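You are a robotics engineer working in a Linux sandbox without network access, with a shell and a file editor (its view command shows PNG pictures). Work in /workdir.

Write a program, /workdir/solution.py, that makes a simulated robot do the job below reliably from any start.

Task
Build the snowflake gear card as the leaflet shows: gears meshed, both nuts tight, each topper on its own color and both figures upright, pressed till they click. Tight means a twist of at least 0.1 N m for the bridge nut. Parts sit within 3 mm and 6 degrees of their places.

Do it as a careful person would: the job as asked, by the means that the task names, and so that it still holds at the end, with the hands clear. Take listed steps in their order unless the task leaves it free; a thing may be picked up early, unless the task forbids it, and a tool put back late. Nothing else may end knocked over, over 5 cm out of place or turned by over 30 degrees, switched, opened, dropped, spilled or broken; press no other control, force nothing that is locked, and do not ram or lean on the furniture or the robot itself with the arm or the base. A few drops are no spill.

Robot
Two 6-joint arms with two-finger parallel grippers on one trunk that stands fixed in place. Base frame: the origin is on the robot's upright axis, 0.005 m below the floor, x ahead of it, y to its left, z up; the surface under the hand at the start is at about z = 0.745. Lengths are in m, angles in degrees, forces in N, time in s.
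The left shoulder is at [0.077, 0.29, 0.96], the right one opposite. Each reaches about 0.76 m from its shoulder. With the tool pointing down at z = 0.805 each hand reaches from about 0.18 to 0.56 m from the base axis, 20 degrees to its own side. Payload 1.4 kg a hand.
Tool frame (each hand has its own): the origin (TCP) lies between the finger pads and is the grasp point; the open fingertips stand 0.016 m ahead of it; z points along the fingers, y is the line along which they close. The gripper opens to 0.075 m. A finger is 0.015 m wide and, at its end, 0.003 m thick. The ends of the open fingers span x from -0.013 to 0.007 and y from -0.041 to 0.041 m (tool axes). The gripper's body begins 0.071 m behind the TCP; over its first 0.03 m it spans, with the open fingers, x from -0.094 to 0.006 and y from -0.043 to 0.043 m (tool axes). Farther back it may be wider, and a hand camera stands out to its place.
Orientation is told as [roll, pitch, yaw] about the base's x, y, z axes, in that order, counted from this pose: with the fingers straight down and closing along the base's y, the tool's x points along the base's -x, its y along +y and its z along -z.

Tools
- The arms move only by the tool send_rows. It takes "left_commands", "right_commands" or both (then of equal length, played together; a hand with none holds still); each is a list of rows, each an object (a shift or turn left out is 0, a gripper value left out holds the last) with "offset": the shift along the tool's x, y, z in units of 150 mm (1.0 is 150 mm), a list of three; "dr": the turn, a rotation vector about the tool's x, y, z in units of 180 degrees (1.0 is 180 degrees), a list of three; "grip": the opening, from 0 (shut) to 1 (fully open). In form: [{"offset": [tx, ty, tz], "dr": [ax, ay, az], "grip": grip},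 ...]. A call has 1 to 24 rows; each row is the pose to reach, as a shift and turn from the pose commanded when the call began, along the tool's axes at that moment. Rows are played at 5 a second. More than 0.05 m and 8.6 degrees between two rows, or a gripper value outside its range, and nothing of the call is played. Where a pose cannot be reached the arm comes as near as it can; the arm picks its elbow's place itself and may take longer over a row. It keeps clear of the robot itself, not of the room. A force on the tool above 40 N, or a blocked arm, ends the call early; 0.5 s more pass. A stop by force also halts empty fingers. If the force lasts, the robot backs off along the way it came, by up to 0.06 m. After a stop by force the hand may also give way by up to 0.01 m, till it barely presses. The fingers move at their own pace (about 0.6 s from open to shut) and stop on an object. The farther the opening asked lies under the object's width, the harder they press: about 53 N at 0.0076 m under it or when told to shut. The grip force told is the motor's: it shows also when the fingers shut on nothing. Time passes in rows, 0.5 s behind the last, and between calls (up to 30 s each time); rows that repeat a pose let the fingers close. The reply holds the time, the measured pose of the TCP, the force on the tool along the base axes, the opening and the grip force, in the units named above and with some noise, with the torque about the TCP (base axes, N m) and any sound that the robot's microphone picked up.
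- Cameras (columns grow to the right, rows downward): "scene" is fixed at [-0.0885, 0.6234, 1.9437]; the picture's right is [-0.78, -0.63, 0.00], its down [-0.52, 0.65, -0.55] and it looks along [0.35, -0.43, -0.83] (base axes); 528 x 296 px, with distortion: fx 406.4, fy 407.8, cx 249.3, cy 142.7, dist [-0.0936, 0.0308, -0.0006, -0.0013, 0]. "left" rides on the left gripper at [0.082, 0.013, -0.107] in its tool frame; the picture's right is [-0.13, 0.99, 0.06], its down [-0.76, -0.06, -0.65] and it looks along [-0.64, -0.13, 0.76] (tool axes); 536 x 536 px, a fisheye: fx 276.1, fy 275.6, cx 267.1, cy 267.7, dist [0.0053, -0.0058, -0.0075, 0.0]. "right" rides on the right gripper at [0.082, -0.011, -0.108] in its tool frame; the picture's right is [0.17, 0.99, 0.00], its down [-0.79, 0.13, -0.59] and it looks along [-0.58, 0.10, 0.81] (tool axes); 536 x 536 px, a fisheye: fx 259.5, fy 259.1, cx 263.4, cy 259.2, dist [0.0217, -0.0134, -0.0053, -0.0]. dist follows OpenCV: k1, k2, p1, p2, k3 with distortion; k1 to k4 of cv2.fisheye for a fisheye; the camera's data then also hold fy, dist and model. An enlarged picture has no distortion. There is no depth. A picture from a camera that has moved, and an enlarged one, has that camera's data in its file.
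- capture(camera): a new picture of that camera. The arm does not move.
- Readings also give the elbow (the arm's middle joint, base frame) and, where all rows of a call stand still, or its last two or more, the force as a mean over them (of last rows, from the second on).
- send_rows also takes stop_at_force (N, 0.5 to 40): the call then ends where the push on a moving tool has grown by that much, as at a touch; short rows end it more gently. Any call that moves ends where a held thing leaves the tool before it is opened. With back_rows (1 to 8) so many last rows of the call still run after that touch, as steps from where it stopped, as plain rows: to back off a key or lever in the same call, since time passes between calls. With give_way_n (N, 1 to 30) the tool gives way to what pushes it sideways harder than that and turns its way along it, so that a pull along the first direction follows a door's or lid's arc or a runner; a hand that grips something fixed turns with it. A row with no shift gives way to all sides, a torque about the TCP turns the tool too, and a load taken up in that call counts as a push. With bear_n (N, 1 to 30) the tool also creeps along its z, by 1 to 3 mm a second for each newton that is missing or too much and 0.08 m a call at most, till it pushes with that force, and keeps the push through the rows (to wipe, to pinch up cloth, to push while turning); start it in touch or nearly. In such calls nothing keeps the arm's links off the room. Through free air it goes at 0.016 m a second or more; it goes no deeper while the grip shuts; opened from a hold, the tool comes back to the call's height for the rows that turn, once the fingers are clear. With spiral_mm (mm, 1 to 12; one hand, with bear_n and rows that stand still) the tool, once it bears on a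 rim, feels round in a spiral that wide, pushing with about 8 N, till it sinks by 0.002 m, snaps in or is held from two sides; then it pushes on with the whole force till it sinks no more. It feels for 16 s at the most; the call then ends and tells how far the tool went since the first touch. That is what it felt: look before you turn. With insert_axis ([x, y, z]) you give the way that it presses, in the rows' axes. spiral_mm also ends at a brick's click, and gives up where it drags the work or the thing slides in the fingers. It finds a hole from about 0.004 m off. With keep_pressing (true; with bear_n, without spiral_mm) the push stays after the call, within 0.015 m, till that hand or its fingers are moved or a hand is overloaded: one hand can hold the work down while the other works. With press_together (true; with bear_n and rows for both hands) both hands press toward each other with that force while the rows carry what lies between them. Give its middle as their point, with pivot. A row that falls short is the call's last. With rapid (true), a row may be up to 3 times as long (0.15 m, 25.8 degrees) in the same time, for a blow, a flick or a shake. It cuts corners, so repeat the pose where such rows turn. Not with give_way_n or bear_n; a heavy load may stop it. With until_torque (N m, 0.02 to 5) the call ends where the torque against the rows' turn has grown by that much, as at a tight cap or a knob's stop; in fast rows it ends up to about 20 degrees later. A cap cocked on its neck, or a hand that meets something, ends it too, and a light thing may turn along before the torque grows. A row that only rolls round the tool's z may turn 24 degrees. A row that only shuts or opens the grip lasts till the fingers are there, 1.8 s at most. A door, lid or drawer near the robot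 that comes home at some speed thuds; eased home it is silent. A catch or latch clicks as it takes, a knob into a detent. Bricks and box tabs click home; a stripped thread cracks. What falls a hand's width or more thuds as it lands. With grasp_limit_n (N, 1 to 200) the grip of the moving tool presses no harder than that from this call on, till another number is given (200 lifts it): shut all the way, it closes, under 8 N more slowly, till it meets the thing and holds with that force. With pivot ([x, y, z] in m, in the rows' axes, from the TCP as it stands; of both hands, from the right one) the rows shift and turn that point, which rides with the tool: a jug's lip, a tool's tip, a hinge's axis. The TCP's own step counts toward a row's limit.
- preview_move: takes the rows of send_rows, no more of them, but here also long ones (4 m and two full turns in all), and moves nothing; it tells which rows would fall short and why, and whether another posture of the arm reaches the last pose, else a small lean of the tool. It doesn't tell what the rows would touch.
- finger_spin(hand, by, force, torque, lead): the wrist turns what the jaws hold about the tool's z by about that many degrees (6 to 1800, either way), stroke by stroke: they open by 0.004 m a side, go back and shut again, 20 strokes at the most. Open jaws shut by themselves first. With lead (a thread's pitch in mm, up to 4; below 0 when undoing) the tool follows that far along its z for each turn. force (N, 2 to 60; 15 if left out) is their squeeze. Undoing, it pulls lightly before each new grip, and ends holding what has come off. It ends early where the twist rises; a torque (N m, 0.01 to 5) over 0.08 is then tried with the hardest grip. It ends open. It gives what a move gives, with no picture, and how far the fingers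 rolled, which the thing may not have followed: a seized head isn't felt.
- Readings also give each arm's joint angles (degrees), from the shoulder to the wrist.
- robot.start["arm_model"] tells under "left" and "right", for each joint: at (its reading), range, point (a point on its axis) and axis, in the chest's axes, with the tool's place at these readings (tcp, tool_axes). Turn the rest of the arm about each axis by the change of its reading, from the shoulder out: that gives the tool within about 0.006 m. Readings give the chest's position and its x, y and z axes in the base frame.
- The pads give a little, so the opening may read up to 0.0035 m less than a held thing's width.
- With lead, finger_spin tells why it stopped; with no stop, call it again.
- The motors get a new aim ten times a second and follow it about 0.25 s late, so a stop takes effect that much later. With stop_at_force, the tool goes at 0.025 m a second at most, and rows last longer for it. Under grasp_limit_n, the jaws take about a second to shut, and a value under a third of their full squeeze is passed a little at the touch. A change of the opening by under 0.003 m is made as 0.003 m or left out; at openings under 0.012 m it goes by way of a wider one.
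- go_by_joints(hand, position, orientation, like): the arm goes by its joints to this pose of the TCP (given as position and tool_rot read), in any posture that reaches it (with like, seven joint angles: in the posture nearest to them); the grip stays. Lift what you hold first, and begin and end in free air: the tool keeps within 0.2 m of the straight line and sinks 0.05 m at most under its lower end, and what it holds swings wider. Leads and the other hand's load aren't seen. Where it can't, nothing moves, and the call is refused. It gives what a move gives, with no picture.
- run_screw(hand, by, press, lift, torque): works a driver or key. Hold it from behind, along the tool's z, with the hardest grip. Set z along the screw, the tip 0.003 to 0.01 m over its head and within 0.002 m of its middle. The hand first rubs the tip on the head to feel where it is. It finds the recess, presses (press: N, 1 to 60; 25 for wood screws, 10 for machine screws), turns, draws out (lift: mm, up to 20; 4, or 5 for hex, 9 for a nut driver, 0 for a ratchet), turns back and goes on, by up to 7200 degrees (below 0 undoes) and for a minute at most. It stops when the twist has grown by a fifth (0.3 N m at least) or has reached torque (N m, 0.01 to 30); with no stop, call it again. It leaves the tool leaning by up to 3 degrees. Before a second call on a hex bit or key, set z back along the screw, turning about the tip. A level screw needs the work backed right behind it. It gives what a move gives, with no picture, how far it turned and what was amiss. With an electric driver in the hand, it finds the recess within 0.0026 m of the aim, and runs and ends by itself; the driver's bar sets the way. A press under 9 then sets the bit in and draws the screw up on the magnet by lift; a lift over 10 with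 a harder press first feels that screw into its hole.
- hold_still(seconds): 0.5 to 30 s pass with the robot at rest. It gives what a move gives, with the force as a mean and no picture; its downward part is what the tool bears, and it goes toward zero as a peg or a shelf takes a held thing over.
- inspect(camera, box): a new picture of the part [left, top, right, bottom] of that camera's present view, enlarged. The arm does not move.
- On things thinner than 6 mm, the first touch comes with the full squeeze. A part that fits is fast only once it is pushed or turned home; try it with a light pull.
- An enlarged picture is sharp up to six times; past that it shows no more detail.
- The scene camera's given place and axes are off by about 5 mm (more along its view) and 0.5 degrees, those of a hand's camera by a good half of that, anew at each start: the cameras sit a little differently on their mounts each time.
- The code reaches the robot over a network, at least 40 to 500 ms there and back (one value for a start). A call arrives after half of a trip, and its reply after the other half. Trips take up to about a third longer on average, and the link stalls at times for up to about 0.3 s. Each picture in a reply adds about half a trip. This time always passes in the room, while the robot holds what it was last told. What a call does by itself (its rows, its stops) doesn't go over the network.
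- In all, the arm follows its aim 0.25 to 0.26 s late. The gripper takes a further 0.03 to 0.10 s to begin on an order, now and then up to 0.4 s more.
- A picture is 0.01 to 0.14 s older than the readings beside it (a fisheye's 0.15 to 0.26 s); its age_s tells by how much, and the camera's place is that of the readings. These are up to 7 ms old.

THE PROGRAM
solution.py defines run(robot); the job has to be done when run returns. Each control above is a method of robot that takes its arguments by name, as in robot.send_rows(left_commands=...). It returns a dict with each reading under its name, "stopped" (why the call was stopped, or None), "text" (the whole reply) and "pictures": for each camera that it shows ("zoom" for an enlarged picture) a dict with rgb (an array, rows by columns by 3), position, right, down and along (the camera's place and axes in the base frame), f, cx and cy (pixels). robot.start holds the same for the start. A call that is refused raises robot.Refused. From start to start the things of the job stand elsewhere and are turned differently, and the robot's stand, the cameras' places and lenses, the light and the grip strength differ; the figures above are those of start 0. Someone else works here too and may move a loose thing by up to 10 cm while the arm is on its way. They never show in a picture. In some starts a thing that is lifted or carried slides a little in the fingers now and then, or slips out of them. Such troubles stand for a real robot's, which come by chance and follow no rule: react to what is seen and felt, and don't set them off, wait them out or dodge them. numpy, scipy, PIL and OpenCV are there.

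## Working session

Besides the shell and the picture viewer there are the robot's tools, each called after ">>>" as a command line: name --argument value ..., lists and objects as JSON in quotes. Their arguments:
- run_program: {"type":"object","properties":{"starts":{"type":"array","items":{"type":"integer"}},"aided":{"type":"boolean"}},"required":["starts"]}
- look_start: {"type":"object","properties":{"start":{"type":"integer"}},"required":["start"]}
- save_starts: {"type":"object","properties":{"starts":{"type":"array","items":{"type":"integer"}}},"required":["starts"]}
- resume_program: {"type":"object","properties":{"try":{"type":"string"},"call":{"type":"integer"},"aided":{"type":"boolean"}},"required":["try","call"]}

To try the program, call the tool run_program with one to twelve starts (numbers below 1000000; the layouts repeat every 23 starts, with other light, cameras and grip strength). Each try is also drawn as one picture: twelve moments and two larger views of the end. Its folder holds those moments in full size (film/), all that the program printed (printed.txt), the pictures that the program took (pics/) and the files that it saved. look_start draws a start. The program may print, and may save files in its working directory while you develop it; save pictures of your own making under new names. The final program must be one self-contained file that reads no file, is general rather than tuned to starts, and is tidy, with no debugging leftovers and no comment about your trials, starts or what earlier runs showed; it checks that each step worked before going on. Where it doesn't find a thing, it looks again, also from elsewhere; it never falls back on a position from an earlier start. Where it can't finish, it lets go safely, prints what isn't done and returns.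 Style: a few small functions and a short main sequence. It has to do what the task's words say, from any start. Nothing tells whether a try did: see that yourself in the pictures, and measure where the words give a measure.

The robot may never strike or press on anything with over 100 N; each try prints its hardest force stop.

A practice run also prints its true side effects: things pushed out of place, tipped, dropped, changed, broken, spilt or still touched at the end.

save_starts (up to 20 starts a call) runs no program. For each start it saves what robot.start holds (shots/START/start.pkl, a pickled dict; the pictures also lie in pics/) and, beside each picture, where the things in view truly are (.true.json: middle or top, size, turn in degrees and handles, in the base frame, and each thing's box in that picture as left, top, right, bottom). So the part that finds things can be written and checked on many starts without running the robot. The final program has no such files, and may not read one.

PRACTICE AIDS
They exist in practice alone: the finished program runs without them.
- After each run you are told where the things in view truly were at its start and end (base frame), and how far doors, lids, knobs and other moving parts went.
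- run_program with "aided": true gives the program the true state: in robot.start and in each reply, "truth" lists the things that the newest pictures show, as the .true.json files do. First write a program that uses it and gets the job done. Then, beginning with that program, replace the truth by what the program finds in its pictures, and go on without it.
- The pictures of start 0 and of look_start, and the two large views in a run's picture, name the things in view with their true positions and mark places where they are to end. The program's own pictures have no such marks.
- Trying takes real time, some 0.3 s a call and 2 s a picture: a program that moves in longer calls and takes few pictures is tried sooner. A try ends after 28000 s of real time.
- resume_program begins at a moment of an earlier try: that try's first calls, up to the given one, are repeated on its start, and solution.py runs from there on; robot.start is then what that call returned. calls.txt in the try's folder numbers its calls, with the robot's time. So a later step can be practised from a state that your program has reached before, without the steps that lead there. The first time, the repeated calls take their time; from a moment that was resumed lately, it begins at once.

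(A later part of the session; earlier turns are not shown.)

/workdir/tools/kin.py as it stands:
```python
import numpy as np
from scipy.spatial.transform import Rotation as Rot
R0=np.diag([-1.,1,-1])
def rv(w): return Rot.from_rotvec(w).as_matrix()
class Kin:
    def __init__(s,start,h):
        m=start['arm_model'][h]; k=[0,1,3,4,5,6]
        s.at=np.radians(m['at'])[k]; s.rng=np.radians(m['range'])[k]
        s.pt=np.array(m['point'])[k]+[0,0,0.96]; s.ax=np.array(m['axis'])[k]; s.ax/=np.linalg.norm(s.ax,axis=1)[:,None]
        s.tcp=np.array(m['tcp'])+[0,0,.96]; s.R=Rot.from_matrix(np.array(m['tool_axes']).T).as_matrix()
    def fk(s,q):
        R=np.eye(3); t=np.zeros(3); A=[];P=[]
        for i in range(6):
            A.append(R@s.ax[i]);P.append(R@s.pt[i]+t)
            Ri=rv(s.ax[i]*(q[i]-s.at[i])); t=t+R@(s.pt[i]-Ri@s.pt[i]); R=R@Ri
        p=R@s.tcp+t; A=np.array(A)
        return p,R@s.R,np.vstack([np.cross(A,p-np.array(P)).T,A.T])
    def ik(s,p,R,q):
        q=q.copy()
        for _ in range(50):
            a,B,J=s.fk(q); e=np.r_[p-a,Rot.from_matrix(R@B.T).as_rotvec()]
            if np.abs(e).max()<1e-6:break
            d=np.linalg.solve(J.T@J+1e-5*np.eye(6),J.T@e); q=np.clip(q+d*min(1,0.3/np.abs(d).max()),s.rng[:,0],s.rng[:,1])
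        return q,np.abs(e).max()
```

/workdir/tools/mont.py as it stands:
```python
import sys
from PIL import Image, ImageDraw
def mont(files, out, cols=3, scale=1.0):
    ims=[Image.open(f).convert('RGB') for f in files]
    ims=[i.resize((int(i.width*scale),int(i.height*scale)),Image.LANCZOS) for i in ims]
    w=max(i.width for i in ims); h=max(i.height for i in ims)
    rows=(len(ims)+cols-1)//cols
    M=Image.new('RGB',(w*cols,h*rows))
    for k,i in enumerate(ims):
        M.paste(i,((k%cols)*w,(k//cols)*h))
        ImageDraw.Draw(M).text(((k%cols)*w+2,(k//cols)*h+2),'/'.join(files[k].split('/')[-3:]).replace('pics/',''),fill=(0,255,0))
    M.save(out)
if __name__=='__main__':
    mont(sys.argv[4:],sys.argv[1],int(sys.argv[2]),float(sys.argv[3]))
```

```bash
cd /workdir; cat runs/006_start*/printed.txt | sed 's/ None//; s/  */ /g'
```

```text
 2.6 [0. 0. 0.] [-6.1 2.2 2.7] [ 0.2 -1.1 1.1 0.6 0.3 0.2] [-7.3, 2.8, 0.3]
zero 3.3 [0. 0. 0.] [-6.1 2.2 2.8] [ 0.2 -1.1 1.1 0.6 0.3 0.2] [-5.5, 2.2, 0.0]
zero 4.1 [0. 0. 0.] [-6.1 2.2 2.8] [ 0.2 -1.1 1.1 0.6 0.3 0.2] [-4.4, 2.0, 0.5]
zero 4.8 [0. 0. 0.] [-6.1 2.2 2.8] [ 0.2 -1.1 1.1 0.6 0.3 0.2] [-5.2, 1.6, 0.3]
zero 5.6 [0. 0. 0.] [-6.1 2.2 2.8] [ 0.2 -1.1 1.1 0.6 0.3 0.2] [-5.4, 1.4, -0.6]
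zero 6.3 [0. 0. 0.] [-6.1 2.2 2.8] [ 0.2 -1.1 1.1 0.6 0.3 0.2] [-5.1, 3.2, 0.5]
zero 7.1 [0. 0. 0.] [-6.1 2.2 2.8] [ 0.2 -1.1 1.1 0.6 0.3 0.2] [-5.6, 1.9, 0.1]
zero 7.8 [0. 0. 0.] [-6.1 2.2 2.8] [ 0.2 -1.1 1.1 0.6 0.3 0.2] [-5.2, 2.3, 0.6]
zero 8.6 [0. 0. 0.] [-6.1 2.2 2.8] [ 0.2 -1.1 1.1 0.6 0.3 0.2] [-5.2, 2.7, 0.4]
0.1 9.3 [0.1 0. 0. ] [-5.4 2.3 1.9] [ 0.2 -0.9 1. 0.6 0.3 0.2] [-7.6, 4.3, 0.5]
0.1 10.1 [0.2 0. 0. ] [-5.4 2.5 2. ] [ 0.1 -1.1 1. 0.6 0.3 0.1] [-4.7, 1.6, -0.2]
0.1 10.8 [0.3 0. 0. ] [-5.4 2.5 2. ] [ 0.2 -1.1 1.1 0.6 0.3 0.1] [-5.0, 2.6, 0.2]
0.1 11.6 [0.4 0. 0. ] [-3.1 1. 3.4] [ 0.3 -0.8 0.5 0.6 0.3 0.2] [-6.3, 3.7, -1.3]
0.1 12.3 [0.5 0. 0. ] [-1.7 0.2 2.5] [ 0.2 -0.4 0.1 0.6 0.3 0.1] [-5.0, 2.2, 0.7]
0.1 13.1 [0.6 0. 0. ] [-1.7 0.1 2.6] [ 0.2 -0.5 0.2 0.5 0.3 0.1] [-3.9, 1.5, 0.0]
0.1 13.8 [0.7 0. 0. ] [-1.7 0.1 2.6] [ 0.2 -0.6 0.2 0.5 0.3 0.1] [-4.1, 1.0, 0.2]
0.1 14.6 [0.8 0. 0. ] [-1.7 0.1 2.6] [ 0.2 -0.6 0.2 0.5 0.3 0.1] [-3.7, 1.8, 0.3]
0.1 15.3 [0.9 0. 0. ] [-1.7 0.1 2.6] [ 0.2 -0.6 0.3 0.5 0.4 0.1] [-4.1, 1.9, 0.4]
0.1 16.1 [1. 0. 0.] [-1.7 0.1 2.6] [ 0.2 -0.6 0.3 0.5 0.4 0.1] [-4.1, 1.7, -0.2]
0.1 16.9 [1.1 0. 0. ] [-1.7 0.1 2.6] [ 0.2 -0.6 0.3 0.5 0.4 0.1] [-3.4, 2.1, -0.6]
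0.1 17.6 [1.2 0. 0. ] [-1.7 0.1 2.6] [ 0.2 -0.6 0.4 0.5 0.4 0.1] [-4.0, 1.4, -0.9]
0.1 18.4 [1.3 0. 0. ] [-1.8 0. 2.6] [ 0.2 -0.7 0.4 0.4 0.4 0.1] [-2.9, 1.9, 1.2]
0.1 19.1 [1.4 0. 0. ] [-1.8 0. 2.6] [ 0.2 -0.7 0.4 0.4 0.4 0.1] [-3.0, 1.1, -0.3]
0.1 19.9 [1.5 0. 0. ] [-1.8 0. 2.6] [ 0.2 -0.7 0.5 0.4 0.4 0.2] [-2.3, 1.5, 0.4]
0.1 20.6 [1.6 0. 0. ] [-1.8 0. 2.6] [ 0.2 -0.7 0.5 0.4 0.4 0.2] [-3.2, 0.9, 1.0]
0.1 21.4 [1.7 0. 0. ] [-1.8 0. 2.6] [ 0.2 -0.7 0.5 0.4 0.4 0.2] [-2.5, 0.3, 0.6]
0.1 22.1 [1.8 0. 0. ] [-1.2 -0.2 2.8] [ 0.2 -0.7 0.4 0.4 0.4 0.2] [-5.2, 3.2, -0.5]
0.1 22.9 [1.9 0. 0. ] [-1. -0.1 2.8] [ 0.3 -0.7 0.5 0.4 0.4 0.2] [-4.2, 1.1, -0.4]
0.1 23.6 [2. 0. 0.] [-1. -0.1 2.7] [ 0.3 -0.7 0.5 0.4 0.4 0.2] [-4.8, 1.4, 0.1]
0.5 24.4 [2.5 0. 0. ] [ 0.2 -0.8 3.2] [ 0.3 -0.7 0.4 0.3 0.4 0.2] [-5.5, 3.3, 0.6]
0.5 25.1 [3. 0. 0.] [ 0.2 -0.8 3.2] [ 0.3 -0.8 0.5 0.2 0.4 0.2] [-4.5, 2.1, 0.5]
0.5 25.9 [3.5 0. 0. ] [ 0.2 -0.8 3.2] [ 0.3 -0.9 0.7 0.2 0.4 0.3] [-4.7, 1.5, -0.8]
0.5 26.6 [4. 0. 0.] [ 1.1 -1.2 3.5] [ 0.4 -0.8 0.6 0.2 0.4 0.3] [-5.6, 2.7, 0.4]
0.5 27.4 [4.5 0. 0. ] [ 2.1 -2.1 3.5] [ 0.4 -0.7 0.4 0.1 0.5 0.3] [-4.6, 1.8, -0.7]
0.5 28.1 [5. 0. 0.] [ 2.4 -2.2 3.6] [ 0.4 -0.8 0.5 0. 0.5 0.3] [-5.5, 2.3, -1.1]
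0.5 28.9 [5.5 0. 0. ] [ 3.6 -1.9 3.7] [ 0.4 -0.6 0.4 -0. 0.5 0.4] [-3.9, 1.6, 0.1]
0.5 29.6 [6. 0. 0.] [ 3.6 -1.9 3.7] [ 0.4 -0.7 0.5 -0.1 0.5 0.4] [-5.6, 3.7, -0.2]
0.5 30.4 [6.5 0. 0. ] [ 3.6 -1.9 3.7] [ 0.4 -0.8 0.7 -0.2 0.5 0.4] [-5.4, 1.4, 0.4]
0.5 31.1 [7. 0. 0.] [ 5.4 -2.2 3.7] [ 0.5 -0.6 0.4 -0.1 0.5 0.3] [-5.0, 2.6, -0.8]
0.5 31.9 [7.5 0. 0. ] [ 5.9 -2.4 4. ] [ 0.5 -0.7 0.5 -0.2 0.6 0.4] [-5.4, 2.2, 0.3]
0.5 32.6 [8. 0. 0.] [ 6.6 -2.7 4.5] [ 0.5 -0.7 0.4 -0.2 0.6 0.4] [-5.5, 1.6, -0.7]
0.5 33.4 [8.5 0. 0. ] [ 7.1 -3.1 5.2] [ 0.5 -0.7 0.2 -0. 0.6 0.4] [-6.1, 1.6, -0.6]
0.5 34.1 [9. 0. 0.] [ 7.9 -3.8 5.8] [ 0.6 -0.7 0. 0.2 0.6 0.4] [-6.8, 2.0, -0.5]
0.5 34.9 [9.5 0. 0. ] [ 8.3 -2.9 5.9] [ 0.5 -0.8 0.2 0.1 0.5 0.4] [-5.0, 0.9, 0.8]
0.5 35.6 [10. 0. 0.] [ 8.8 -3.3 5.5] [ 0.5 -0.7 0. 0.2 0.6 0.5] [-5.9, 2.5, -0.7]
0.5 36.4 [10.5 0. 0. ] [ 9.4 -3.8 5. ] [ 0.6 -0.6 0. 0.1 0.6 0.5] [-6.6, 3.2, 0.3]
0.5 37.1 [11. 0. 0.] [ 9.5 -3.4 5.1] [ 0.6 -0.7 0.2 0. 0.7 0.5] [-5.3, 1.6, -0.4]
0.5 37.9 [11.5 0. 0. ] [ 9.5 -3.4 5.1] [ 0.6 -0.8 0.3 -0.1 0.7 0.5] [-4.6, 1.3, -0.2]
0.5 38.7 [12. 0. 0.] [10.1 -3.6 5.7] [ 0.7 -0.8 0.2 0.1 0.7 0.5] [-5.2, 2.2, 0.3]
0.5x4 40.0 [12.5 0. 0. ] [11.2 -3.8 5. ] [ 0.6 -0.6 -0. 0.1 0.7 0.5] [-8.0, 2.6, -0.9]
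0.5x4 41.4 [13. 0. 0.] [12.4 -2.7 4.7] [ 0.4 -0.6 0. 0. 0.6 0.5] [-5.8, 2.0, -0.1]
0.5x4 42.7 [13.5 0. 0. ] [12.5 -2.7 5.2] [ 0.4 -0.7 0.1 0.1 0.6 0.4] [-4.2, 1.5, 0.2]
0.5x4 44.1 [14. 0. 0.] [12.6 -2.5 5.4] [ 0.5 -0.8 0.2 0.2 0.5 0.4] [-5.2, 2.8, -0.5]
0.5x4 45.5 [14.5 0. 0. ] [13.5 -3.2 6.2] [ 0.5 -0.7 -0. 0.3 0.6 0.4] [-3.4, 1.5, -0.2]
0.5x4 46.8 [15. 0. 0.] [13.5 -3.3 5.7] [ 0.5 -0.7 0. 0.2 0.6 0.5] [-5.5, 3.1, -0.9]
0.5x4 48.1 [15.5 0. 0. ] [15.1 -3.8 6. ] [ 0.6 -0.6 -0.3 0.5 0.6 0.5] [-5.7, 2.9, -0.3]
0.5x4 49.5 [16. 0. 0.] [15.4 -3.3 6. ] [ 0.5 -0.7 -0.1 0.3 0.6 0.4] [-4.7, 1.9, 0.2]
0.5x4 50.8 [16.5 0. 0. ] [15.4 -3.3 6. ] [ 0.5 -0.8 0. 0.2 0.6 0.4] [-5.0, 0.6, 0.1]
0.5x4 52.2 [17. 0. 0.] [15.6 -3.3 5.5] [ 0.5 -0.7 0. 0.2 0.6 0.5] [-4.1, 1.3, -1.2]
0.5x4 53.5 [17.5 0. 0. ] [15.7 -3.5 4.9] [ 0.6 -0.7 0.2 0.2 0.6 0.5] [-5.3, 1.5, 0.3]
0.5x4 54.9 [18. 0. 0.] [15.7 -3.4 4.9] [ 0.6 -0.9 0.4 0.1 0.7 0.5] [-3.3, 1.1, -0.2]
0.5x4 56.3 [18.5 0. 0. ] [15.8 -3.3 4.4] [ 0.6 -0.9 0.5 0. 0.7 0.5] [-4.5, 1.3, 0.0]
0.5x4 57.6 [19. 0. 0.] [18. -3.8 5.1] [ 0.6 -0.6 -0.1 0.1 0.6 0.5] [-5.4, 1.9, -1.5]
0.5x4 59.0 [19.5 0. 0. ] [18.2 -4. 5.2] [ 0.6 -0.6 -0.1 0.2 0.6 0.5] [-7.1, 2.7, -1.0]
0.5x4 60.3 [20. 0. 0.] [18.2 -3.7 5. ] [ 0.6 -0.7 0.2 0.1 0.6 0.5] [-3.7, 1.4, 0.9]
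0.5x4 61.7 [20.5 0. 0. ] [18.5 -3.3 5. ] [ 0.6 -0.8 0.3 0. 0.5 0.4] [-4.3, 0.6, -0.1]
0.5x4 63.0 [21. 0. 0.] [19.2 -3.5 5.5] [ 0.6 -0.8 0.2 0.1 0.5 0.5] [-5.3, 1.6, 0.1]
0.5x4 64.4 [21.5 0. 0. ] [19.6 -3.7 6.1] [ 0.6 -0.8 0.1 0.3 0.6 0.5] [-7.6, 4.1, 0.1]
0.5x4 65.7 [22. 0. 0.] [20.8 -3.8 5.9] [ 0.5 -0.8 -0. 0.2 0.6 0.4] [-4.3, 2.7, -0.3]
1 sf 66.5 [21. 0. 0.] [20.8 -3.8 6. ] [ 0.5 -0.6 -0.3 0.3 0.5 0.4] [-4.0, 0.1, -0.5]
1 sf 67.2 [20. 0. 0.] [20.8 -3.7 5.9] [ 0.4 -0.4 -0.6 0.5 0.5 0.3] [-6.0, 1.7, -0.6]
1 sf 68.0 [19. 0. 0.] [20.5 -4. 6. ] [ 0.5 -0.2 -1. 0.6 0.5 0.3] [-0.3, -0.6, 0.0]
1 sf 68.7 [18. 0. 0.] [20. -3.6 5.4] [ 0.4 -0.1 -1.1 0.7 0.5 0.2] [5.1, -2.8, 0.9]
1 sf 69.5 [17. 0. 0.] [19.9 -3.7 5.2] [ 0.3 0.2 -1.5 0.8 0.4 0.2] [1.4, -0.1, 0.7]
1 sf 70.2 [16. 0. 0.] [16.9 -2.4 2. ] [ 0.3 0.3 -1.1 0.9 0.4 0.1] [2.8, -2.1, 0.8]
1 sf 71.0 [15. 0. 0.] [14.7 -1.4 -0.4] [ 0.3 0.5 -1. 1. 0.4 0.2] [4.8, -2.4, 0.5]
1 sf 71.7 [14. 0. 0.] [11.8 -0.6 -3.8] [ 0.3 0.6 -0.6 0.9 0.3 0.1] [5.1, -2.7, -0.1]
1 sf 72.5 [13. 0. 0.] [11.8 -0.6 -3.9] [ 0.2 0.8 -1. 1. 0.3 0.1] [4.8, -2.9, -0.6]
1 sf 73.2 [12. 0. 0.] [10.7 -0.3 -4.8] [ 0.2 1. -0.9 1.1 0.3 0. ] [4.6, -1.2, -1.1]
1 sf 74.0 [11. 0. 0.] [10. -0.7 -5.2] [ 0.2 1.1 -1.1 1.1 0.4 -0. ] [4.8, -2.7, -0.3]
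1 sf 74.7 [10. 0. 0.] [ 8.6 0.3 -5.6] [ 0.1 1. -0.9 1. 0.2 -0.1] [5.0, -2.3, -0.9]
1 sf 75.7 [9. 0. 0.] [ 8.1 0.2 -5.4] [ 0.1 1.1 -0.9 1. 0.3 -0.2] [6.7, -3.2, 0.0]
1 sf 76.5 [8. 0. 0.] [ 7.3 0.6 -5.6] [ 0. 1.1 -0.9 1. 0.3 -0.2] [7.9, -3.6, -2.1]
1 sf 77.2 [7. 0. 0.] [ 5.8 0.9 -5.3] [ 0.1 1. -0.9 1.1 0.2 -0.3] [6.1, -2.7, -0.1]
1 sf 78.0 [6. 0. 0.] [ 5.8 0.9 -5.4] [-0. 1.2 -1.2 1.2 0.2 -0.3] [5.5, -2.6, -0.6]
1 sf 78.8 [5. 0. 0.] [ 4.7 1.5 -5.7] [-0.1 1.1 -1. 1.1 0.2 -0.3] [5.8, -2.9, 0.2]
1 sf 79.5 [4. 0. 0.] [ 3.3 1.5 -5.6] [-0. 1. -0.8 1. 0.1 -0.3] [8.5, -3.5, -0.8]
1 sf 80.2 [3. 0. 0.] [ 2.8 1.2 -6.1] [-0.1 1.2 -1.1 1. 0.1 -0.3] [4.6, -2.9, -0.1]
1 sf 81.0 [2. 0. 0.] [ 0.9 0. -6.3] [ 0.2 1.2 -0.9 1. 0.1 -0.1] [3.4, -1.5, -0.5]
 2.7 [0. 0. 0.] [-3.6 0.4 3.1] [ 0.3 -0.9 0.7 0.2 0.5 0.4] [-0.8, -1.0, -0.7]
rep1 4.2 [0. 0. 0.] [ 2.7 -3.3 9.2] [ 0.3 -0.9 -0.4 -0.2 0.5 0.3] [-1.1, 0.7, 1.7]
rep1 5.8 [0. 0. 0.] [ 2.4 -2.8 8.8] [ 0.2 -0.8 -0.4 -0.1 0.5 0.3] [0.7, -1.9, 3.1]
rep1 7.2 [0. 0. 0.] [ 3.4 -3.1 9.5] [ 0.2 -0.8 -0.4 -0.3 0.5 0.3] [1.9, -2.0, 1.6]
rep1 8.7 [0. 0. 0.] [ 3.9 -3.5 10.4] [ 0.2 -0.9 -0.6 -0.1 0.5 0.3] [1.9, -1.6, 2.9]
rep1 10.2 [0. 0. 0.] [ 3.5 -3.1 9.9] [ 0.2 -0.8 -0.5 -0.1 0.4 0.2] [0.2, -1.1, 1.8]
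rep1 11.8 [0. 0. 0.] [ 3.6 -2.9 9.9] [ 0.2 -0.9 -0.5 -0.1 0.4 0.2] [2.4, -1.7, 3.0]
rep1 13.3 [0. 0. 0.] [ 3.8 -2.8 9.8] [ 0.2 -0.8 -0.5 -0.2 0.4 0.2] [2.0, -1.7, 2.0]
rep1 14.8 [0. 0. 0.] [ 5.3 -3.7 11.5] [ 0.1 -0.8 -0.8 -0.1 0.4 0.2] [-0.1, -1.5, 2.9]
rep1 16.3 [0. 0. 0.] [ 4.6 -3.3 10.8] [ 0.2 -0.8 -0.7 -0.1 0.4 0.2] [0.7, -1.2, 2.4]
rep1 17.8 [0. 0. 0.] [ 3.9 -2.6 10.3] [ 0.1 -0.8 -0.6 0. 0.4 0.2] [-3.9, 0.7, 2.1]
rep4 19.9 [0. 0. 0.] [ 2. -1.8 8.1] [ 0.1 -0.8 -0.2 0. 0.4 0.2] [2.5, -2.1, 1.5]
rep4 22.1 [0. 0. 0.] [ 1.6 -1.6 7.8] [ 0.1 -0.8 -0.2 0.1 0.4 0.2] [0.3, -0.8, 2.8]
rep4 24.2 [0. 0. 0.] [ 1.9 -1.9 8.3] [ 0.2 -0.8 -0.3 0.1 0.4 0.2] [0.7, -0.8, 1.6]
rep4 26.3 [0. 0. 0.] [ 2.6 -2.3 8.9] [ 0.2 -0.8 -0.5 0.2 0.4 0.2] [0.3, -1.1, 1.9]
rep4 28.4 [0. 0. 0.] [ 2.9 -2.3 9. ] [ 0.2 -0.8 -0.5 0.1 0.4 0.2] [0.2, -0.4, 1.9]
rep4 30.5 [0. 0. 0.] [ 2.7 -2.1 8.6] [ 0.1 -0.8 -0.5 0.1 0.4 0.2] [0.9, -1.7, 2.6]
rep4 32.6 [0. 0. 0.] [ 2. -1.8 7.9] [ 0.1 -0.8 -0.3 0.1 0.4 0.2] [0.0, -0.2, 2.3]
rep4 34.7 [0. 0. 0.] [ 2.5 -2.2 8.7] [ 0.2 -0.8 -0.5 0.2 0.4 0.2] [-0.1, -0.1, 1.6]
rep4 36.8 [0. 0. 0.] [ 2.4 -2.5 8.7] [ 0.2 -0.8 -0.5 0.1 0.4 0.2] [0.0, -0.9, 1.1]
rep4 38.9 [0. 0. 0.] [ 2.1 -2.1 8. ] [ 0.2 -0.7 -0.3 0. 0.5 0.2] [1.0, -0.7, 3.3]
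rep10 42.2 [0. 0. 0.] [ 2.1 -1.7 8. ] [ 0.2 -0.7 -0.4 0.2 0.4 0.2] [0.1, -0.5, 0.7]
rep10 45.5 [0. 0. 0.] [ 1.6 -1.7 7.2] [ 0.2 -0.7 -0.3 0.2 0.4 0.2] [-4.1, 1.2, 2.2]
rep10 48.9 [0. 0. 0.] [ 2.2 -1.6 7.7] [ 0.1 -0.7 -0.4 0.1 0.4 0.2] [0.6, -0.4, 1.6]
rep10 52.2 [0. 0. 0.] [ 2.1 -1.7 7.5] [ 0.1 -0.7 -0.3 0.1 0.4 0.2] [-0.3, -0.7, 2.1]
rep10 55.5 [0. 0. 0.] [ 2.5 -2. 8.5] [ 0.1 -0.7 -0.5 0.2 0.4 0.2] [0.7, -0.7, 2.3]
rep10 59.0 [0. 0. 0.] [ 1.9 -1.8 7.6] [ 0.2 -0.7 -0.4 0.1 0.4 0.2] [0.4, -1.0, 1.9]
rep10 62.3 [0. 0. 0.] [ 1.7 -1.6 7.6] [ 0.2 -0.7 -0.4 0.2 0.4 0.2] [1.0, -1.5, 2.2]
rep10 65.6 [0. 0. 0.] [ 1.7 -1.6 7.1] [ 0.2 -0.7 -0.3 0.1 0.4 0.2] [0.2, -0.9, 1.5]
rep10 68.9 [0. 0. 0.] [ 2. -1.8 7.4] [ 0.2 -0.7 -0.4 0.1 0.4 0.2] [-1.4, -0.5, 3.2]
rep10 72.2 [0. 0. 0.] [ 1.4 -1.5 6.7] [ 0.2 -0.7 -0.2 0. 0.4 0.2] [2.4, -1.5, 1.7]
repexp 75.5 [0. 0. 0.] [ 1.2 -1.4 6.6] [ 0.2 -0.7 -0.2 0.1 0.4 0.2] [0.3, -0.5, 1.6]
repexp 78.8 [0. 0. 0.] [ 1.4 -1.5 7.1] [ 0.2 -0.7 -0.3 0.2 0.4 0.2] [0.9, -0.6, 1.5]
repexp 82.1 [0. 0. 0.] [ 1.4 -1.5 6.7] [ 0.2 -0.7 -0.2 0.1 0.4 0.2] [1.0, 0.1, 1.4]
repexp 85.4 [0. 0. 0.] [ 2.3 -1.8 7.9] [ 0.1 -0.7 -0.5 0.2 0.4 0.2] [0.2, -0.6, 1.8]
repexp 88.7 [0. 0. 0.] [ 2.2 -1.9 7.6] [ 0.2 -0.7 -0.4 0.1 0.4 0.2] [1.0, -1.2, 1.4]
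repexp 92.0 [0. 0. 0.] [ 1.3 -1.5 6.9] [ 0.2 -0.7 -0.2 0.1 0.4 0.2] [0.3, -0.1, 1.7]
repexp 95.3 [0. 0. 0.] [ 2.4 -1.9 8.7] [ 0.1 -0.7 -0.7 0.4 0.4 0.2] [0.3, 0.0, 0.8]
repexp 98.7 [0. 0. 0.] [ 2.3 -1.9 8.4] [ 0.2 -0.7 -0.6 0.3 0.4 0.2] [0.4, -1.2, 1.5]
repexp 102.0 [0. 0. 0.] [ 2.3 -2.1 7.6] [ 0.2 -0.7 -0.4 0.1 0.4 0.2] [1.6, -0.5, 2.4]
repexp 105.3 [0. 0. 0.] [ 1.7 -1.5 7.2] [ 0.1 -0.7 -0.3 0.1 0.4 0.2] [0.4, -1.2, 1.3]
rephold 108.2 [0. 0. 0.] [ 3. -2.5 7.7] [ 0.2 -0.7 -0.3 -0.2 0.4 0.2] [0.8, -1.3, 0.9]
rephold 111.1 [0. 0. 0.] [ 1.8 -1.8 6.3] [ 0.1 -0.7 -0.1 -0.2 0.4 0.2] [0.7, -1.2, 1.7]
rephold 114.0 [0. 0. 0.] [ 2.7 -2.1 7.5] [ 0.1 -0.7 -0.3 -0.2 0.4 0.2] [2.1, -1.2, 1.3]
rephold 116.9 [0. 0. 0.] [ 3.5 -2.5 8.8] [ 0.1 -0.7 -0.5 -0.1 0.4 0.2] [0.9, -1.2, 2.0]
rephold 119.8 [0. 0. 0.] [ 3.6 -2.6 9.1] [ 0.1 -0.7 -0.6 -0.1 0.4 0.2] [0.5, -0.7, 1.5]
rephold 122.7 [0. 0. 0.] [ 3.1 -2.3 8.3] [ 0.2 -0.7 -0.5 0. 0.4 0.2] [1.2, -0.7, 2.0]
rephold 125.6 [0. 0. 0.] [ 3.4 -2.2 8.5] [ 0.1 -0.7 -0.5 0. 0.4 0.2] [0.5, -0.4, 1.6]
rephold 128.6 [0. 0. 0.] [ 3.2 -2.1 8.2] [ 0.1 -0.7 -0.5 -0.1 0.4 0.2] [0.6, -0.5, 1.5]
rephold 131.5 [0. 0. 0.] [ 4.1 -2.6 9.6] [ 0.1 -0.7 -0.7 0. 0.4 0.2] [0.8, -1.8, 2.6]
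rephold 134.4 [0. 0. 0.] [ 3.4 -2.4 9. ] [ 0.1 -0.7 -0.6 0.1 0.4 0.2] [-0.3, 0.0, 2.0]
 2.6 [0. 0. 0.] [-5.1 1. 0.9] [ 0.3 -0.9 1.3 0. 0.4 0.5] [-5.0, 2.9, 0.4]
degauss 5.2 [-0. 0. -0.] [-1. -0.7 -1.6] [ 0.1 0.2 0.1 0. 0. -0. ] [-2.0, 0.8, -2.3]
degauss 7.8 [-0. 0. -0.] [-1.4 1.4 -1.8] [-0.1 0.2 0.1 0.3 0. 0.1] [-4.4, 2.6, -0.8]
degauss 10.4 [-0. 0. -0.] [ 0.5 0. -0.9] [-0.1 0.2 -0.1 -0.1 0. -0. ] [1.2, -0.1, -0.1]
degauss 13.0 [-0. 0. -0.] [-0.1 0.2 -1.5] [-0.1 0.2 -0. 0. 0. 0.1] [-1.6, 1.7, -1.0]
degauss 15.6 [-0. 0. -0.] [-0.6 0.7 -1.1] [-0.1 0.1 0.2 0. 0. 0.1] [1.1, -0.2, -0.3]
degauss 18.1 [-0. 0. -0.] [ 0.3 -0.2 -0.5] [-0.1 0.1 0.1 -0.3 -0.2 -0.1] [-0.8, 0.7, 0.0]
degauss 20.8 [-0. 0. -0.] [-0.8 -0.1 -0.8] [ 0. 0.1 -0. 0.1 0. -0. ] [-2.8, 1.5, -0.7]
degauss 23.3 [-0. 0. -0.] [-1.3 1. -3. ] [-0.1 0.2 0.3 -0.2 -0.2 -0. ] [-3.9, 1.6, -0.9]
degauss 25.9 [-0. 0. -0.] [ 0.2 0.2 -0.9] [-0.1 0.2 -0.2 0.1 -0.1 -0. ] [1.2, -0.6, -0.6]
degauss 28.5 [-0. 0. -0.] [-0.3 0.2 -3. ] [ 0. 0.2 0.3 -0.4 -0.1 0.2] [-1.6, 0.9, -0.5]
degauss2 32.3 [-0. 0. -0.] [-1.4 0.9 -1.6] [-0.1 0.1 0.2 0.1 -0.1 0.1] [-2.9, 1.4, -0.9]
degauss2 36.1 [-0. 0. -0.] [-0.6 0.7 -2.5] [-0.1 0.3 -0. 0.1 -0.1 0.2] [-1.8, 0.2, -0.5]
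degauss2 39.9 [-0. 0. -0.] [0.1 0. 0. ] [-0.1 -0. 0.1 -0.1 0. 0.1] [-1.5, 0.6, 0.1]
degauss2 43.7 [-0. 0. -0.] [-1. 0.9 -1.4] [-0.1 0.1 -0. 0.2 -0.1 -0. ] [-3.4, 1.1, -1.3]
degauss2 47.5 [-0. 0. -0.] [-1.5 0.6 -1.2] [ 0. -0. 0.3 0. 0. -0. ] [-3.6, 1.3, -0.3]
degauss2 51.3 [-0. 0. -0.] [-1. 0.7 0. ] [-0.1 -0.1 0.2 0.1 -0.1 -0. ] [-1.4, 0.8, -0.3]
degauss2 55.1 [-0. 0. -0.] [-1.3 0.7 -2.7] [-0.1 0.2 0.2 0. -0.1 0.1] [-2.3, 1.3, -1.2]
degauss2 58.9 [-0. 0. -0.] [-3.4 0.6 -3.5] [ 0.1 0.1 0.4 0.2 -0.1 0.2] [-1.7, 0.7, -1.0]
degauss2 62.7 [-0. 0. -0.] [-0.7 0.1 -2.4] [ 0. 0.2 0.1 -0.1 0. -0. ] [2.7, -1.3, -0.6]
degauss2 66.5 [-0. 0. -0.] [-0.3 -0.1 -1.2] [ 0. 0.1 0.1 -0.2 -0.1 0.1] [1.7, -2.1, -0.4]
roll 67.3 [0. 0. 0.] [-0.4 -0.1 -1.3] [ 0. 0.2 0.1 -0.2 -0.1 0.3] [0.8, 0.4, -0.9]
roll 68.2 [0. 0. 0.] [-0.3 0.1 -1.5] [-0.1 0.2 0.1 -0.2 -0.1 0. ] [-4.4, 2.4, 0.5]
roll 69.0 [0. 0. 0.] [-0.2 0.2 -1.3] [-0. 0.2 0.1 -0.2 -0.1 0.2] [0.8, -0.6, -0.4]
roll 69.8 [0. 0. 0.] [-0.3 -0.1 -1.2] [-0. 0.1 0.1 -0.2 -0. 0.2] [2.4, -1.2, -0.9]
roll 70.5 [0. 0. 0.] [-0.4 -0.1 -1.3] [-0.1 0.1 0.1 -0.2 -0.1 0.4] [2.3, -0.4, -0.3]
roll 71.3 [0. 0. 0.] [-0.4 -0.1 -1.3] [-0.1 0.1 0.1 -0.2 -0.1 0.6] [1.5, -1.1, 0.2]
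roll 72.1 [0. 0. 0.] [-0.4 -0.2 -1.3] [-0.1 0.1 0.1 -0.2 -0.1 0.6] [2.3, -0.8, 0.3]
roll 72.9 [0. 0. 0.] [-0.4 -0.2 -1.3] [-0. 0.1 0.1 -0.2 -0.2 0.5] [1.9, -1.4, 0.4]
roll 73.7 [0. 0. 0.] [-0.4 -0.1 -1.3] [-0. 0.1 0.1 -0.2 -0.2 0.5] [1.6, 0.4, -0.3]
roll 74.5 [0. 0. 0.] [-0.3 0. -1.3] [-0.1 0.1 0.1 -0.2 -0.2 0.6] [2.2, -1.3, 0.0]
roll 75.3 [0. 0. 0.] [-0.3 0.1 -1.3] [-0.1 0.1 0.1 -0.2 -0.2 0.6] [1.8, -0.7, -0.1]
roll 76.1 [0. 0. 0.] [-0.2 0.2 -1.3] [-0.1 0.1 0.1 -0.2 -0.2 0.6] [2.5, -1.2, -0.1]
roll 76.9 [0. 0. 0.] [-0.2 0.3 -1.3] [-0.1 0.1 0.1 -0.2 -0.1 0.7] [1.7, -0.7, 0.1]
roll 77.7 [0. 0. 0.] [-0.1 0.4 -1.3] [-0.1 0.1 0.1 -0.2 -0.1 0.6] [2.3, -0.6, 0.6]
roll 78.5 [0. 0. 0.] [ 0.2 0.6 -1.5] [-0.2 0.1 0.1 -0.2 -0.1 0.5] [2.1, -0.8, 0.5]
roll 79.3 [0. 0. 0.] [ 0.2 0.6 -1.5] [-0.2 0.1 0.1 -0.2 -0.1 0.7] [2.6, -0.5, -0.5]
roll 80.1 [0. 0. 0.] [ 0.5 1.1 -1.5] [-0.3 0.1 0.1 -0.2 -0.2 0.3] [3.2, -0.9, 0.3]
roll 80.9 [0. 0. 0.] [ 0.3 1. -1.5] [-0.2 0.1 0.2 -0.2 -0.1 0.4] [3.0, -1.3, 0.8]
roll 81.7 [0. 0. 0.] [ 0.3 1. -1.6] [-0.2 0.1 0.2 -0.2 -0.2 0.6] [3.8, -2.1, -0.3]
roll 82.4 [0. 0. 0.] [ 0.3 1. -1.6] [-0.2 0.1 0.2 -0.2 -0.2 0.7] [3.6, -1.7, -0.4]
```

```bash
cd /workdir; cat >> tools/kin.py <<'EOF'
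def ori(r,p,y): return Rot.from_euler('xyz',[r,p,y],degrees=True).as_matrix()@R0
def pose(r,h): return np.array(r[h+'_position']), ori(*r[h+'_tool_rot'])
def proj(pic,X):
    X=np.atleast_2d(X); f=pic['f']; fy=pic.get('fy',f); m=pic.get('model')
    if m=='fisheye':
        r=np.hypot(X[:,0],X[:,1])+1e-12; t=np.arctan2(r,X[:,2]); k=pic['dist']
        u=X[:,:2]*(t*(1+k[0]*t**2+k[1]*t**4+k[2]*t**6+k[3]*t**8)/r)[:,None]
    else: u=X[:,:2]/X[:,2:]
    return u*[f,fy]+[pic['cx'],pic['cy']]
def axes(pic): return np.array([pic['right'],pic['down'],pic['along']]).T
EOF
cat tools/kin.py > solution.py; cat >> solution.py <<'EOF'
import time,pickle,os
def run(robot):
    cmd={h:pose(robot.start,h) for h in ('left','right')}
    K={h:Kin(robot.start,h) for h in cmd}
    log=[]; out=open('log.txt','w')
    def go(h,p,R,hold=1,grip=None,**kw):
        p0,Rc=cmd[h]
        d=Rc.T@(np.array(p)-p0); w=Rot.from_matrix(Rc.T@R).as_rotvec()
        n=int(max(np.linalg.norm(d)/0.04,np.degrees(np.linalg.norm(w))/8))+1
        rows=[dict(offset=list(d/0.15*min(1,(i+1)/n)),dr=list(w/np.pi*min(1,(i+1)/n))) for i in range(n+hold)]
        if grip is not None:
            for x in rows: x['grip']=grip
        r=robot.send_rows(**{h+'_commands':rows},**kw)
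        if r['stopped']: print(r['stopped'])
        cmd[h]=(np.array(p),R)
        return r
    def zoom(h,X,size,tag):
        pic=robot.capture(camera=h)['pictures'][h]
        c=axes(pic).T@(np.array(X)-pic['position']); u=proj(pic,c)[0]; w=size/np.linalg.norm(c)*pic['f']
        try:
            z=robot.inspect(camera=h,box=[int(x) for x in np.clip([u[0]-w,u[1]-w,u[0]+w,u[1]+w],0,535)])
            print(tag,u,w,z['text'],{k:v for k,v in z['pictures']['zoom'].items() if k in('f','cx','cy')},file=out)
            log.append(dict(tag=tag,pic=pic,zoom=z['pictures']['zoom']))
        except robot.Refused as e: print(e)
    home={'left':[0.3,0.4,0.95],'right':[0.3,-0.4,0.95]}
    for h in home: go(h,home[h],ori(0,0,0))
    for h,things in (('left',dict(teal=[.435,.361],yellow=[.456,.251],mug=[.462,.43],spacer=[.416,.417])),('right',dict(redtop=[.424,-.196],nut=[.416,-.253],ginger=[.47,-.29],bluetop=[.535,-.215],stud=[.52,-.12],peg=[.445,-.07]))):
        for n,xy in things.items():
            X=np.r_[xy,0.758]
            go(h,X+[0.03,0,0.06],ori(0,0,0) if xy[0]<0.5 and abs(xy[1])>.1 else ori(0,-15,0)); zoom(h,X,0.035,n+'_top')
            go(h,X+[-0.02,0,0.05],ori(0,-35,0)); zoom(h,X,0.035,n+'_side')
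        go(h,home[h],ori(0,0,0))
    go('left',[0.55,0.05,0.95],ori(0,-50,0))
    for y in (0.13,0.02,-0.09):
        for z in (0.96,0.88,0.8):
            zoom('left',[0.66+(z-0.75)*0.45,y+0.02,z],0.07,'leaf')
    go('left',[0.35,0.08,0.85],ori(0,0,0),grip=0.3)
    go('right',[0.35,-0.08,0.88],ori(0,-40,80))
    zoom('right',[0.35,0.08,0.87],0.06,'finger')
    zoom('right',[0.35,0.08,0.9],0.17,'finger')
    go('right',[0.38,-0.13,0.88],ori(0,-40,80))
    go('left',[0.38,0.08,0.85],ori(0,0,80),grip=0.3)
    zoom('right',[0.38,0.08,0.87],0.07,'finger')
    r=robot.go_by_joints(hand='right',position=[0.35,-0.3,0.9],orientation=[0,-30,0]); print(r['text'],file=out)
    r=robot.go_by_joints(hand='right',position=[0.35,-0.3,0.905],orientation=[0,-30,0]); print(r['text'],file=out)
    pickle.dump(dict(start=robot.start,log=log),open('log.pkl','wb')); out.close()
EOF
```

```text
(no output)
```

>>> run_program --starts '[0]'

```text
start 0: the program ran to its end; ended at 61 s after 95 calls; force stops 0; side effects: none; picture: runs/007_start0/film.png
truly, at the start (base frame, m): red gear middle [0.393, 0.148, 0.764], turned 86.0 degrees; green gear middle [0.304, 0.402, 0.764], turned 102.0 degrees; yellow gear middle [0.456, 0.251, 0.764], turned 113.0 degrees; blue gear middle [0.593, 0.381, 0.764], turned 57.0 degrees; pink gear middle [0.535, 0.237, 0.764], turned 17.0 degrees; teal gear middle [0.435, 0.361, 0.764], turned -36.0 degrees; steel spacer middle [0.416, 0.417, 0.751], turned -76.0 degrees; steel spacer middle [0.462, -0.218, 0.757], turned -163.0 degrees; white bridge strip middle [0.342, -0.079, 0.761], turned -84.0 degrees; red snowflake topper middle [0.424, -0.196, 0.763], turned -26.0 degrees; green snowflake topper middle [0.6,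 0.055, 0.757], turned -173.0 degrees; yellow snowflake topper middle [0.362, 0.095, 0.757], turned -108.0 degrees; blue snowflake topper middle [0.535, -0.215, 0.757], turned 169.0 degrees; pink snowflake topper middle [0.588, -0.033, 0.757], turned 84.0 degrees; teal snowflake topper middle [0.601, -0.239, 0.757], turned -85.0 degrees; bridge nut middle [0.416, -0.253, 0.757], turned -5.0 degrees
truly, at the end (base frame, m): red gear middle [0.393, 0.148, 0.764], turned 86.0 degrees; green gear middle [0.304, 0.402, 0.764], turned 102.0 degrees; yellow gear middle [0.456, 0.251, 0.764], turned 113.0 degrees; blue gear middle [0.593, 0.381, 0.764], turned 57.0 degrees; pink gear middle [0.535, 0.237, 0.764], turned 17.0 degrees; teal gear middle [0.495, 0.31, 0.764], turned -41.0 degrees; steel spacer middle [0.416, 0.417, 0.751], turned -76.0 degrees; steel spacer middle [0.462, -0.218, 0.757], turned -163.0 degrees; white bridge strip middle [0.342, -0.079, 0.761], turned -84.0 degrees; red snowflake topper middle [0.424, -0.196, 0.763], turned -26.0 degrees; green snowflake topper middle [0.6, 0.055, 0.757], turned -173.0 degrees; yellow snowflake topper middle [0.362, 0.095, 0.757], turned -108.0 degrees; blue snowflake topper middle [0.535, -0.215, 0.757], turned 169.0 degrees; pink snowflake topper middle [0.588, -0.033, 0.757], turned 84.0 degrees; teal snowflake topper middle [0.601, -0.239, 0.757], turned -85.0 degrees; bridge nut middle [0.416, -0.253, 0.757], turned -5.0 degrees
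```

```bash
cd /workdir; grep -v '^left\|chest' runs/007_start0/log.txt | cut -c1-200 | sed -n '1,4p;30,60p'; python3 tools/mont.py /tmp/m.png 4 0.9 $(ls runs/007_start0/pics/*zoom.png | head -20) ; python3 - <<'EOF'
import pickle,numpy as np,cv2
L=pickle.load(open('/workdir/runs/007_start0/log.pkl','rb'))['log']
ims=[(255*(e['zoom']['rgb'][::-1,::-1]/255.)**0.55).astype(np.uint8) for e in L[20:]]
M=np.vstack([np.hstack(ims[i:i+3]) for i in range(0,12,3)])
cv2.imwrite('/tmp/m2.png',M[:,:,::-1])
EOF
```

```text
teal_top [276.00654253 165.00987243] 53.75031832761929 4.14 times; it has an f, cx and cy of its own {'f': 1142.9, 'cx': 227.2, 'cy': 743.9}
teal_side [281.57468457 192.68178333] 55.61763060359154 4.28 times; it has an f, cx and cy of its own {'f': 1181.9, 'cx': 200.1, 'cy': 620.3}
yellow_top [272.53727765 157.83199922] 54.05075009915032 4.01 times; it has an f, cx and cy of its own {'f': 1107.6, 'cx': 244.3, 'cy': 766.9}
yellow_side [278.35267132 192.573994  ] 55.74990327675059 4.24 times; it has an f, cx and cy of its own {'f': 1171.8, 'cx': 215.5, 'cy': 619.6}
finger [266.97039057 291.65800965] 52.204141599087485 4.87 times; it has an f, cx and cy of its own {'f': 1263.9, 'cx': 251.3, 'cy': 103.3}
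finger [264.28639936 317.66623661] 149.12867084146995 1.19 times; it has an f, cx and cy of its own {'f': 308.2, 'cx': 266.2, 'cy': 144.9}
finger [267.78737237 294.18679576] 52.821769211928455 4.81 times; it has an f, cx and cy of its own {'f': 1246.9, 'cx': 249.2, 'cy': 89.9}
time_s: 60.6
right_position: [0.3501, -0.2981, 0.8982]
right_tool_rot: [0.0, -29.5, 0.7]
right_wrist_force: [5.4, 1.2, 1.6]
right_torque: [-0.03, 0.04, 0.04]
right_gripper_width: 0.075
right_grip_force: 0.0
right_joint angles: [0.3, -9.9, 0.0, 134.8, 25.6, 89.8, -0.4]
right_elbow: [0.0348, -0.3001, 1.2201]
time_s: 61.4
right_position: [0.3487, -0.2988, 0.9009]
right_tool_rot: [0.0, -29.6, 0.7]
right_wrist_force: [0.9, 1.6, -1.6]
right_torque: [-0.01, -0.09, 0.02]
right_gripper_width: 0.075
right_grip_force: 0.0
right_joint angles: [0.2, -10.6, 0.0, 134.7, 26.2, 89.8, -0.4]
right_elbow: [0.0319, -0.2999, 1.2201]
```

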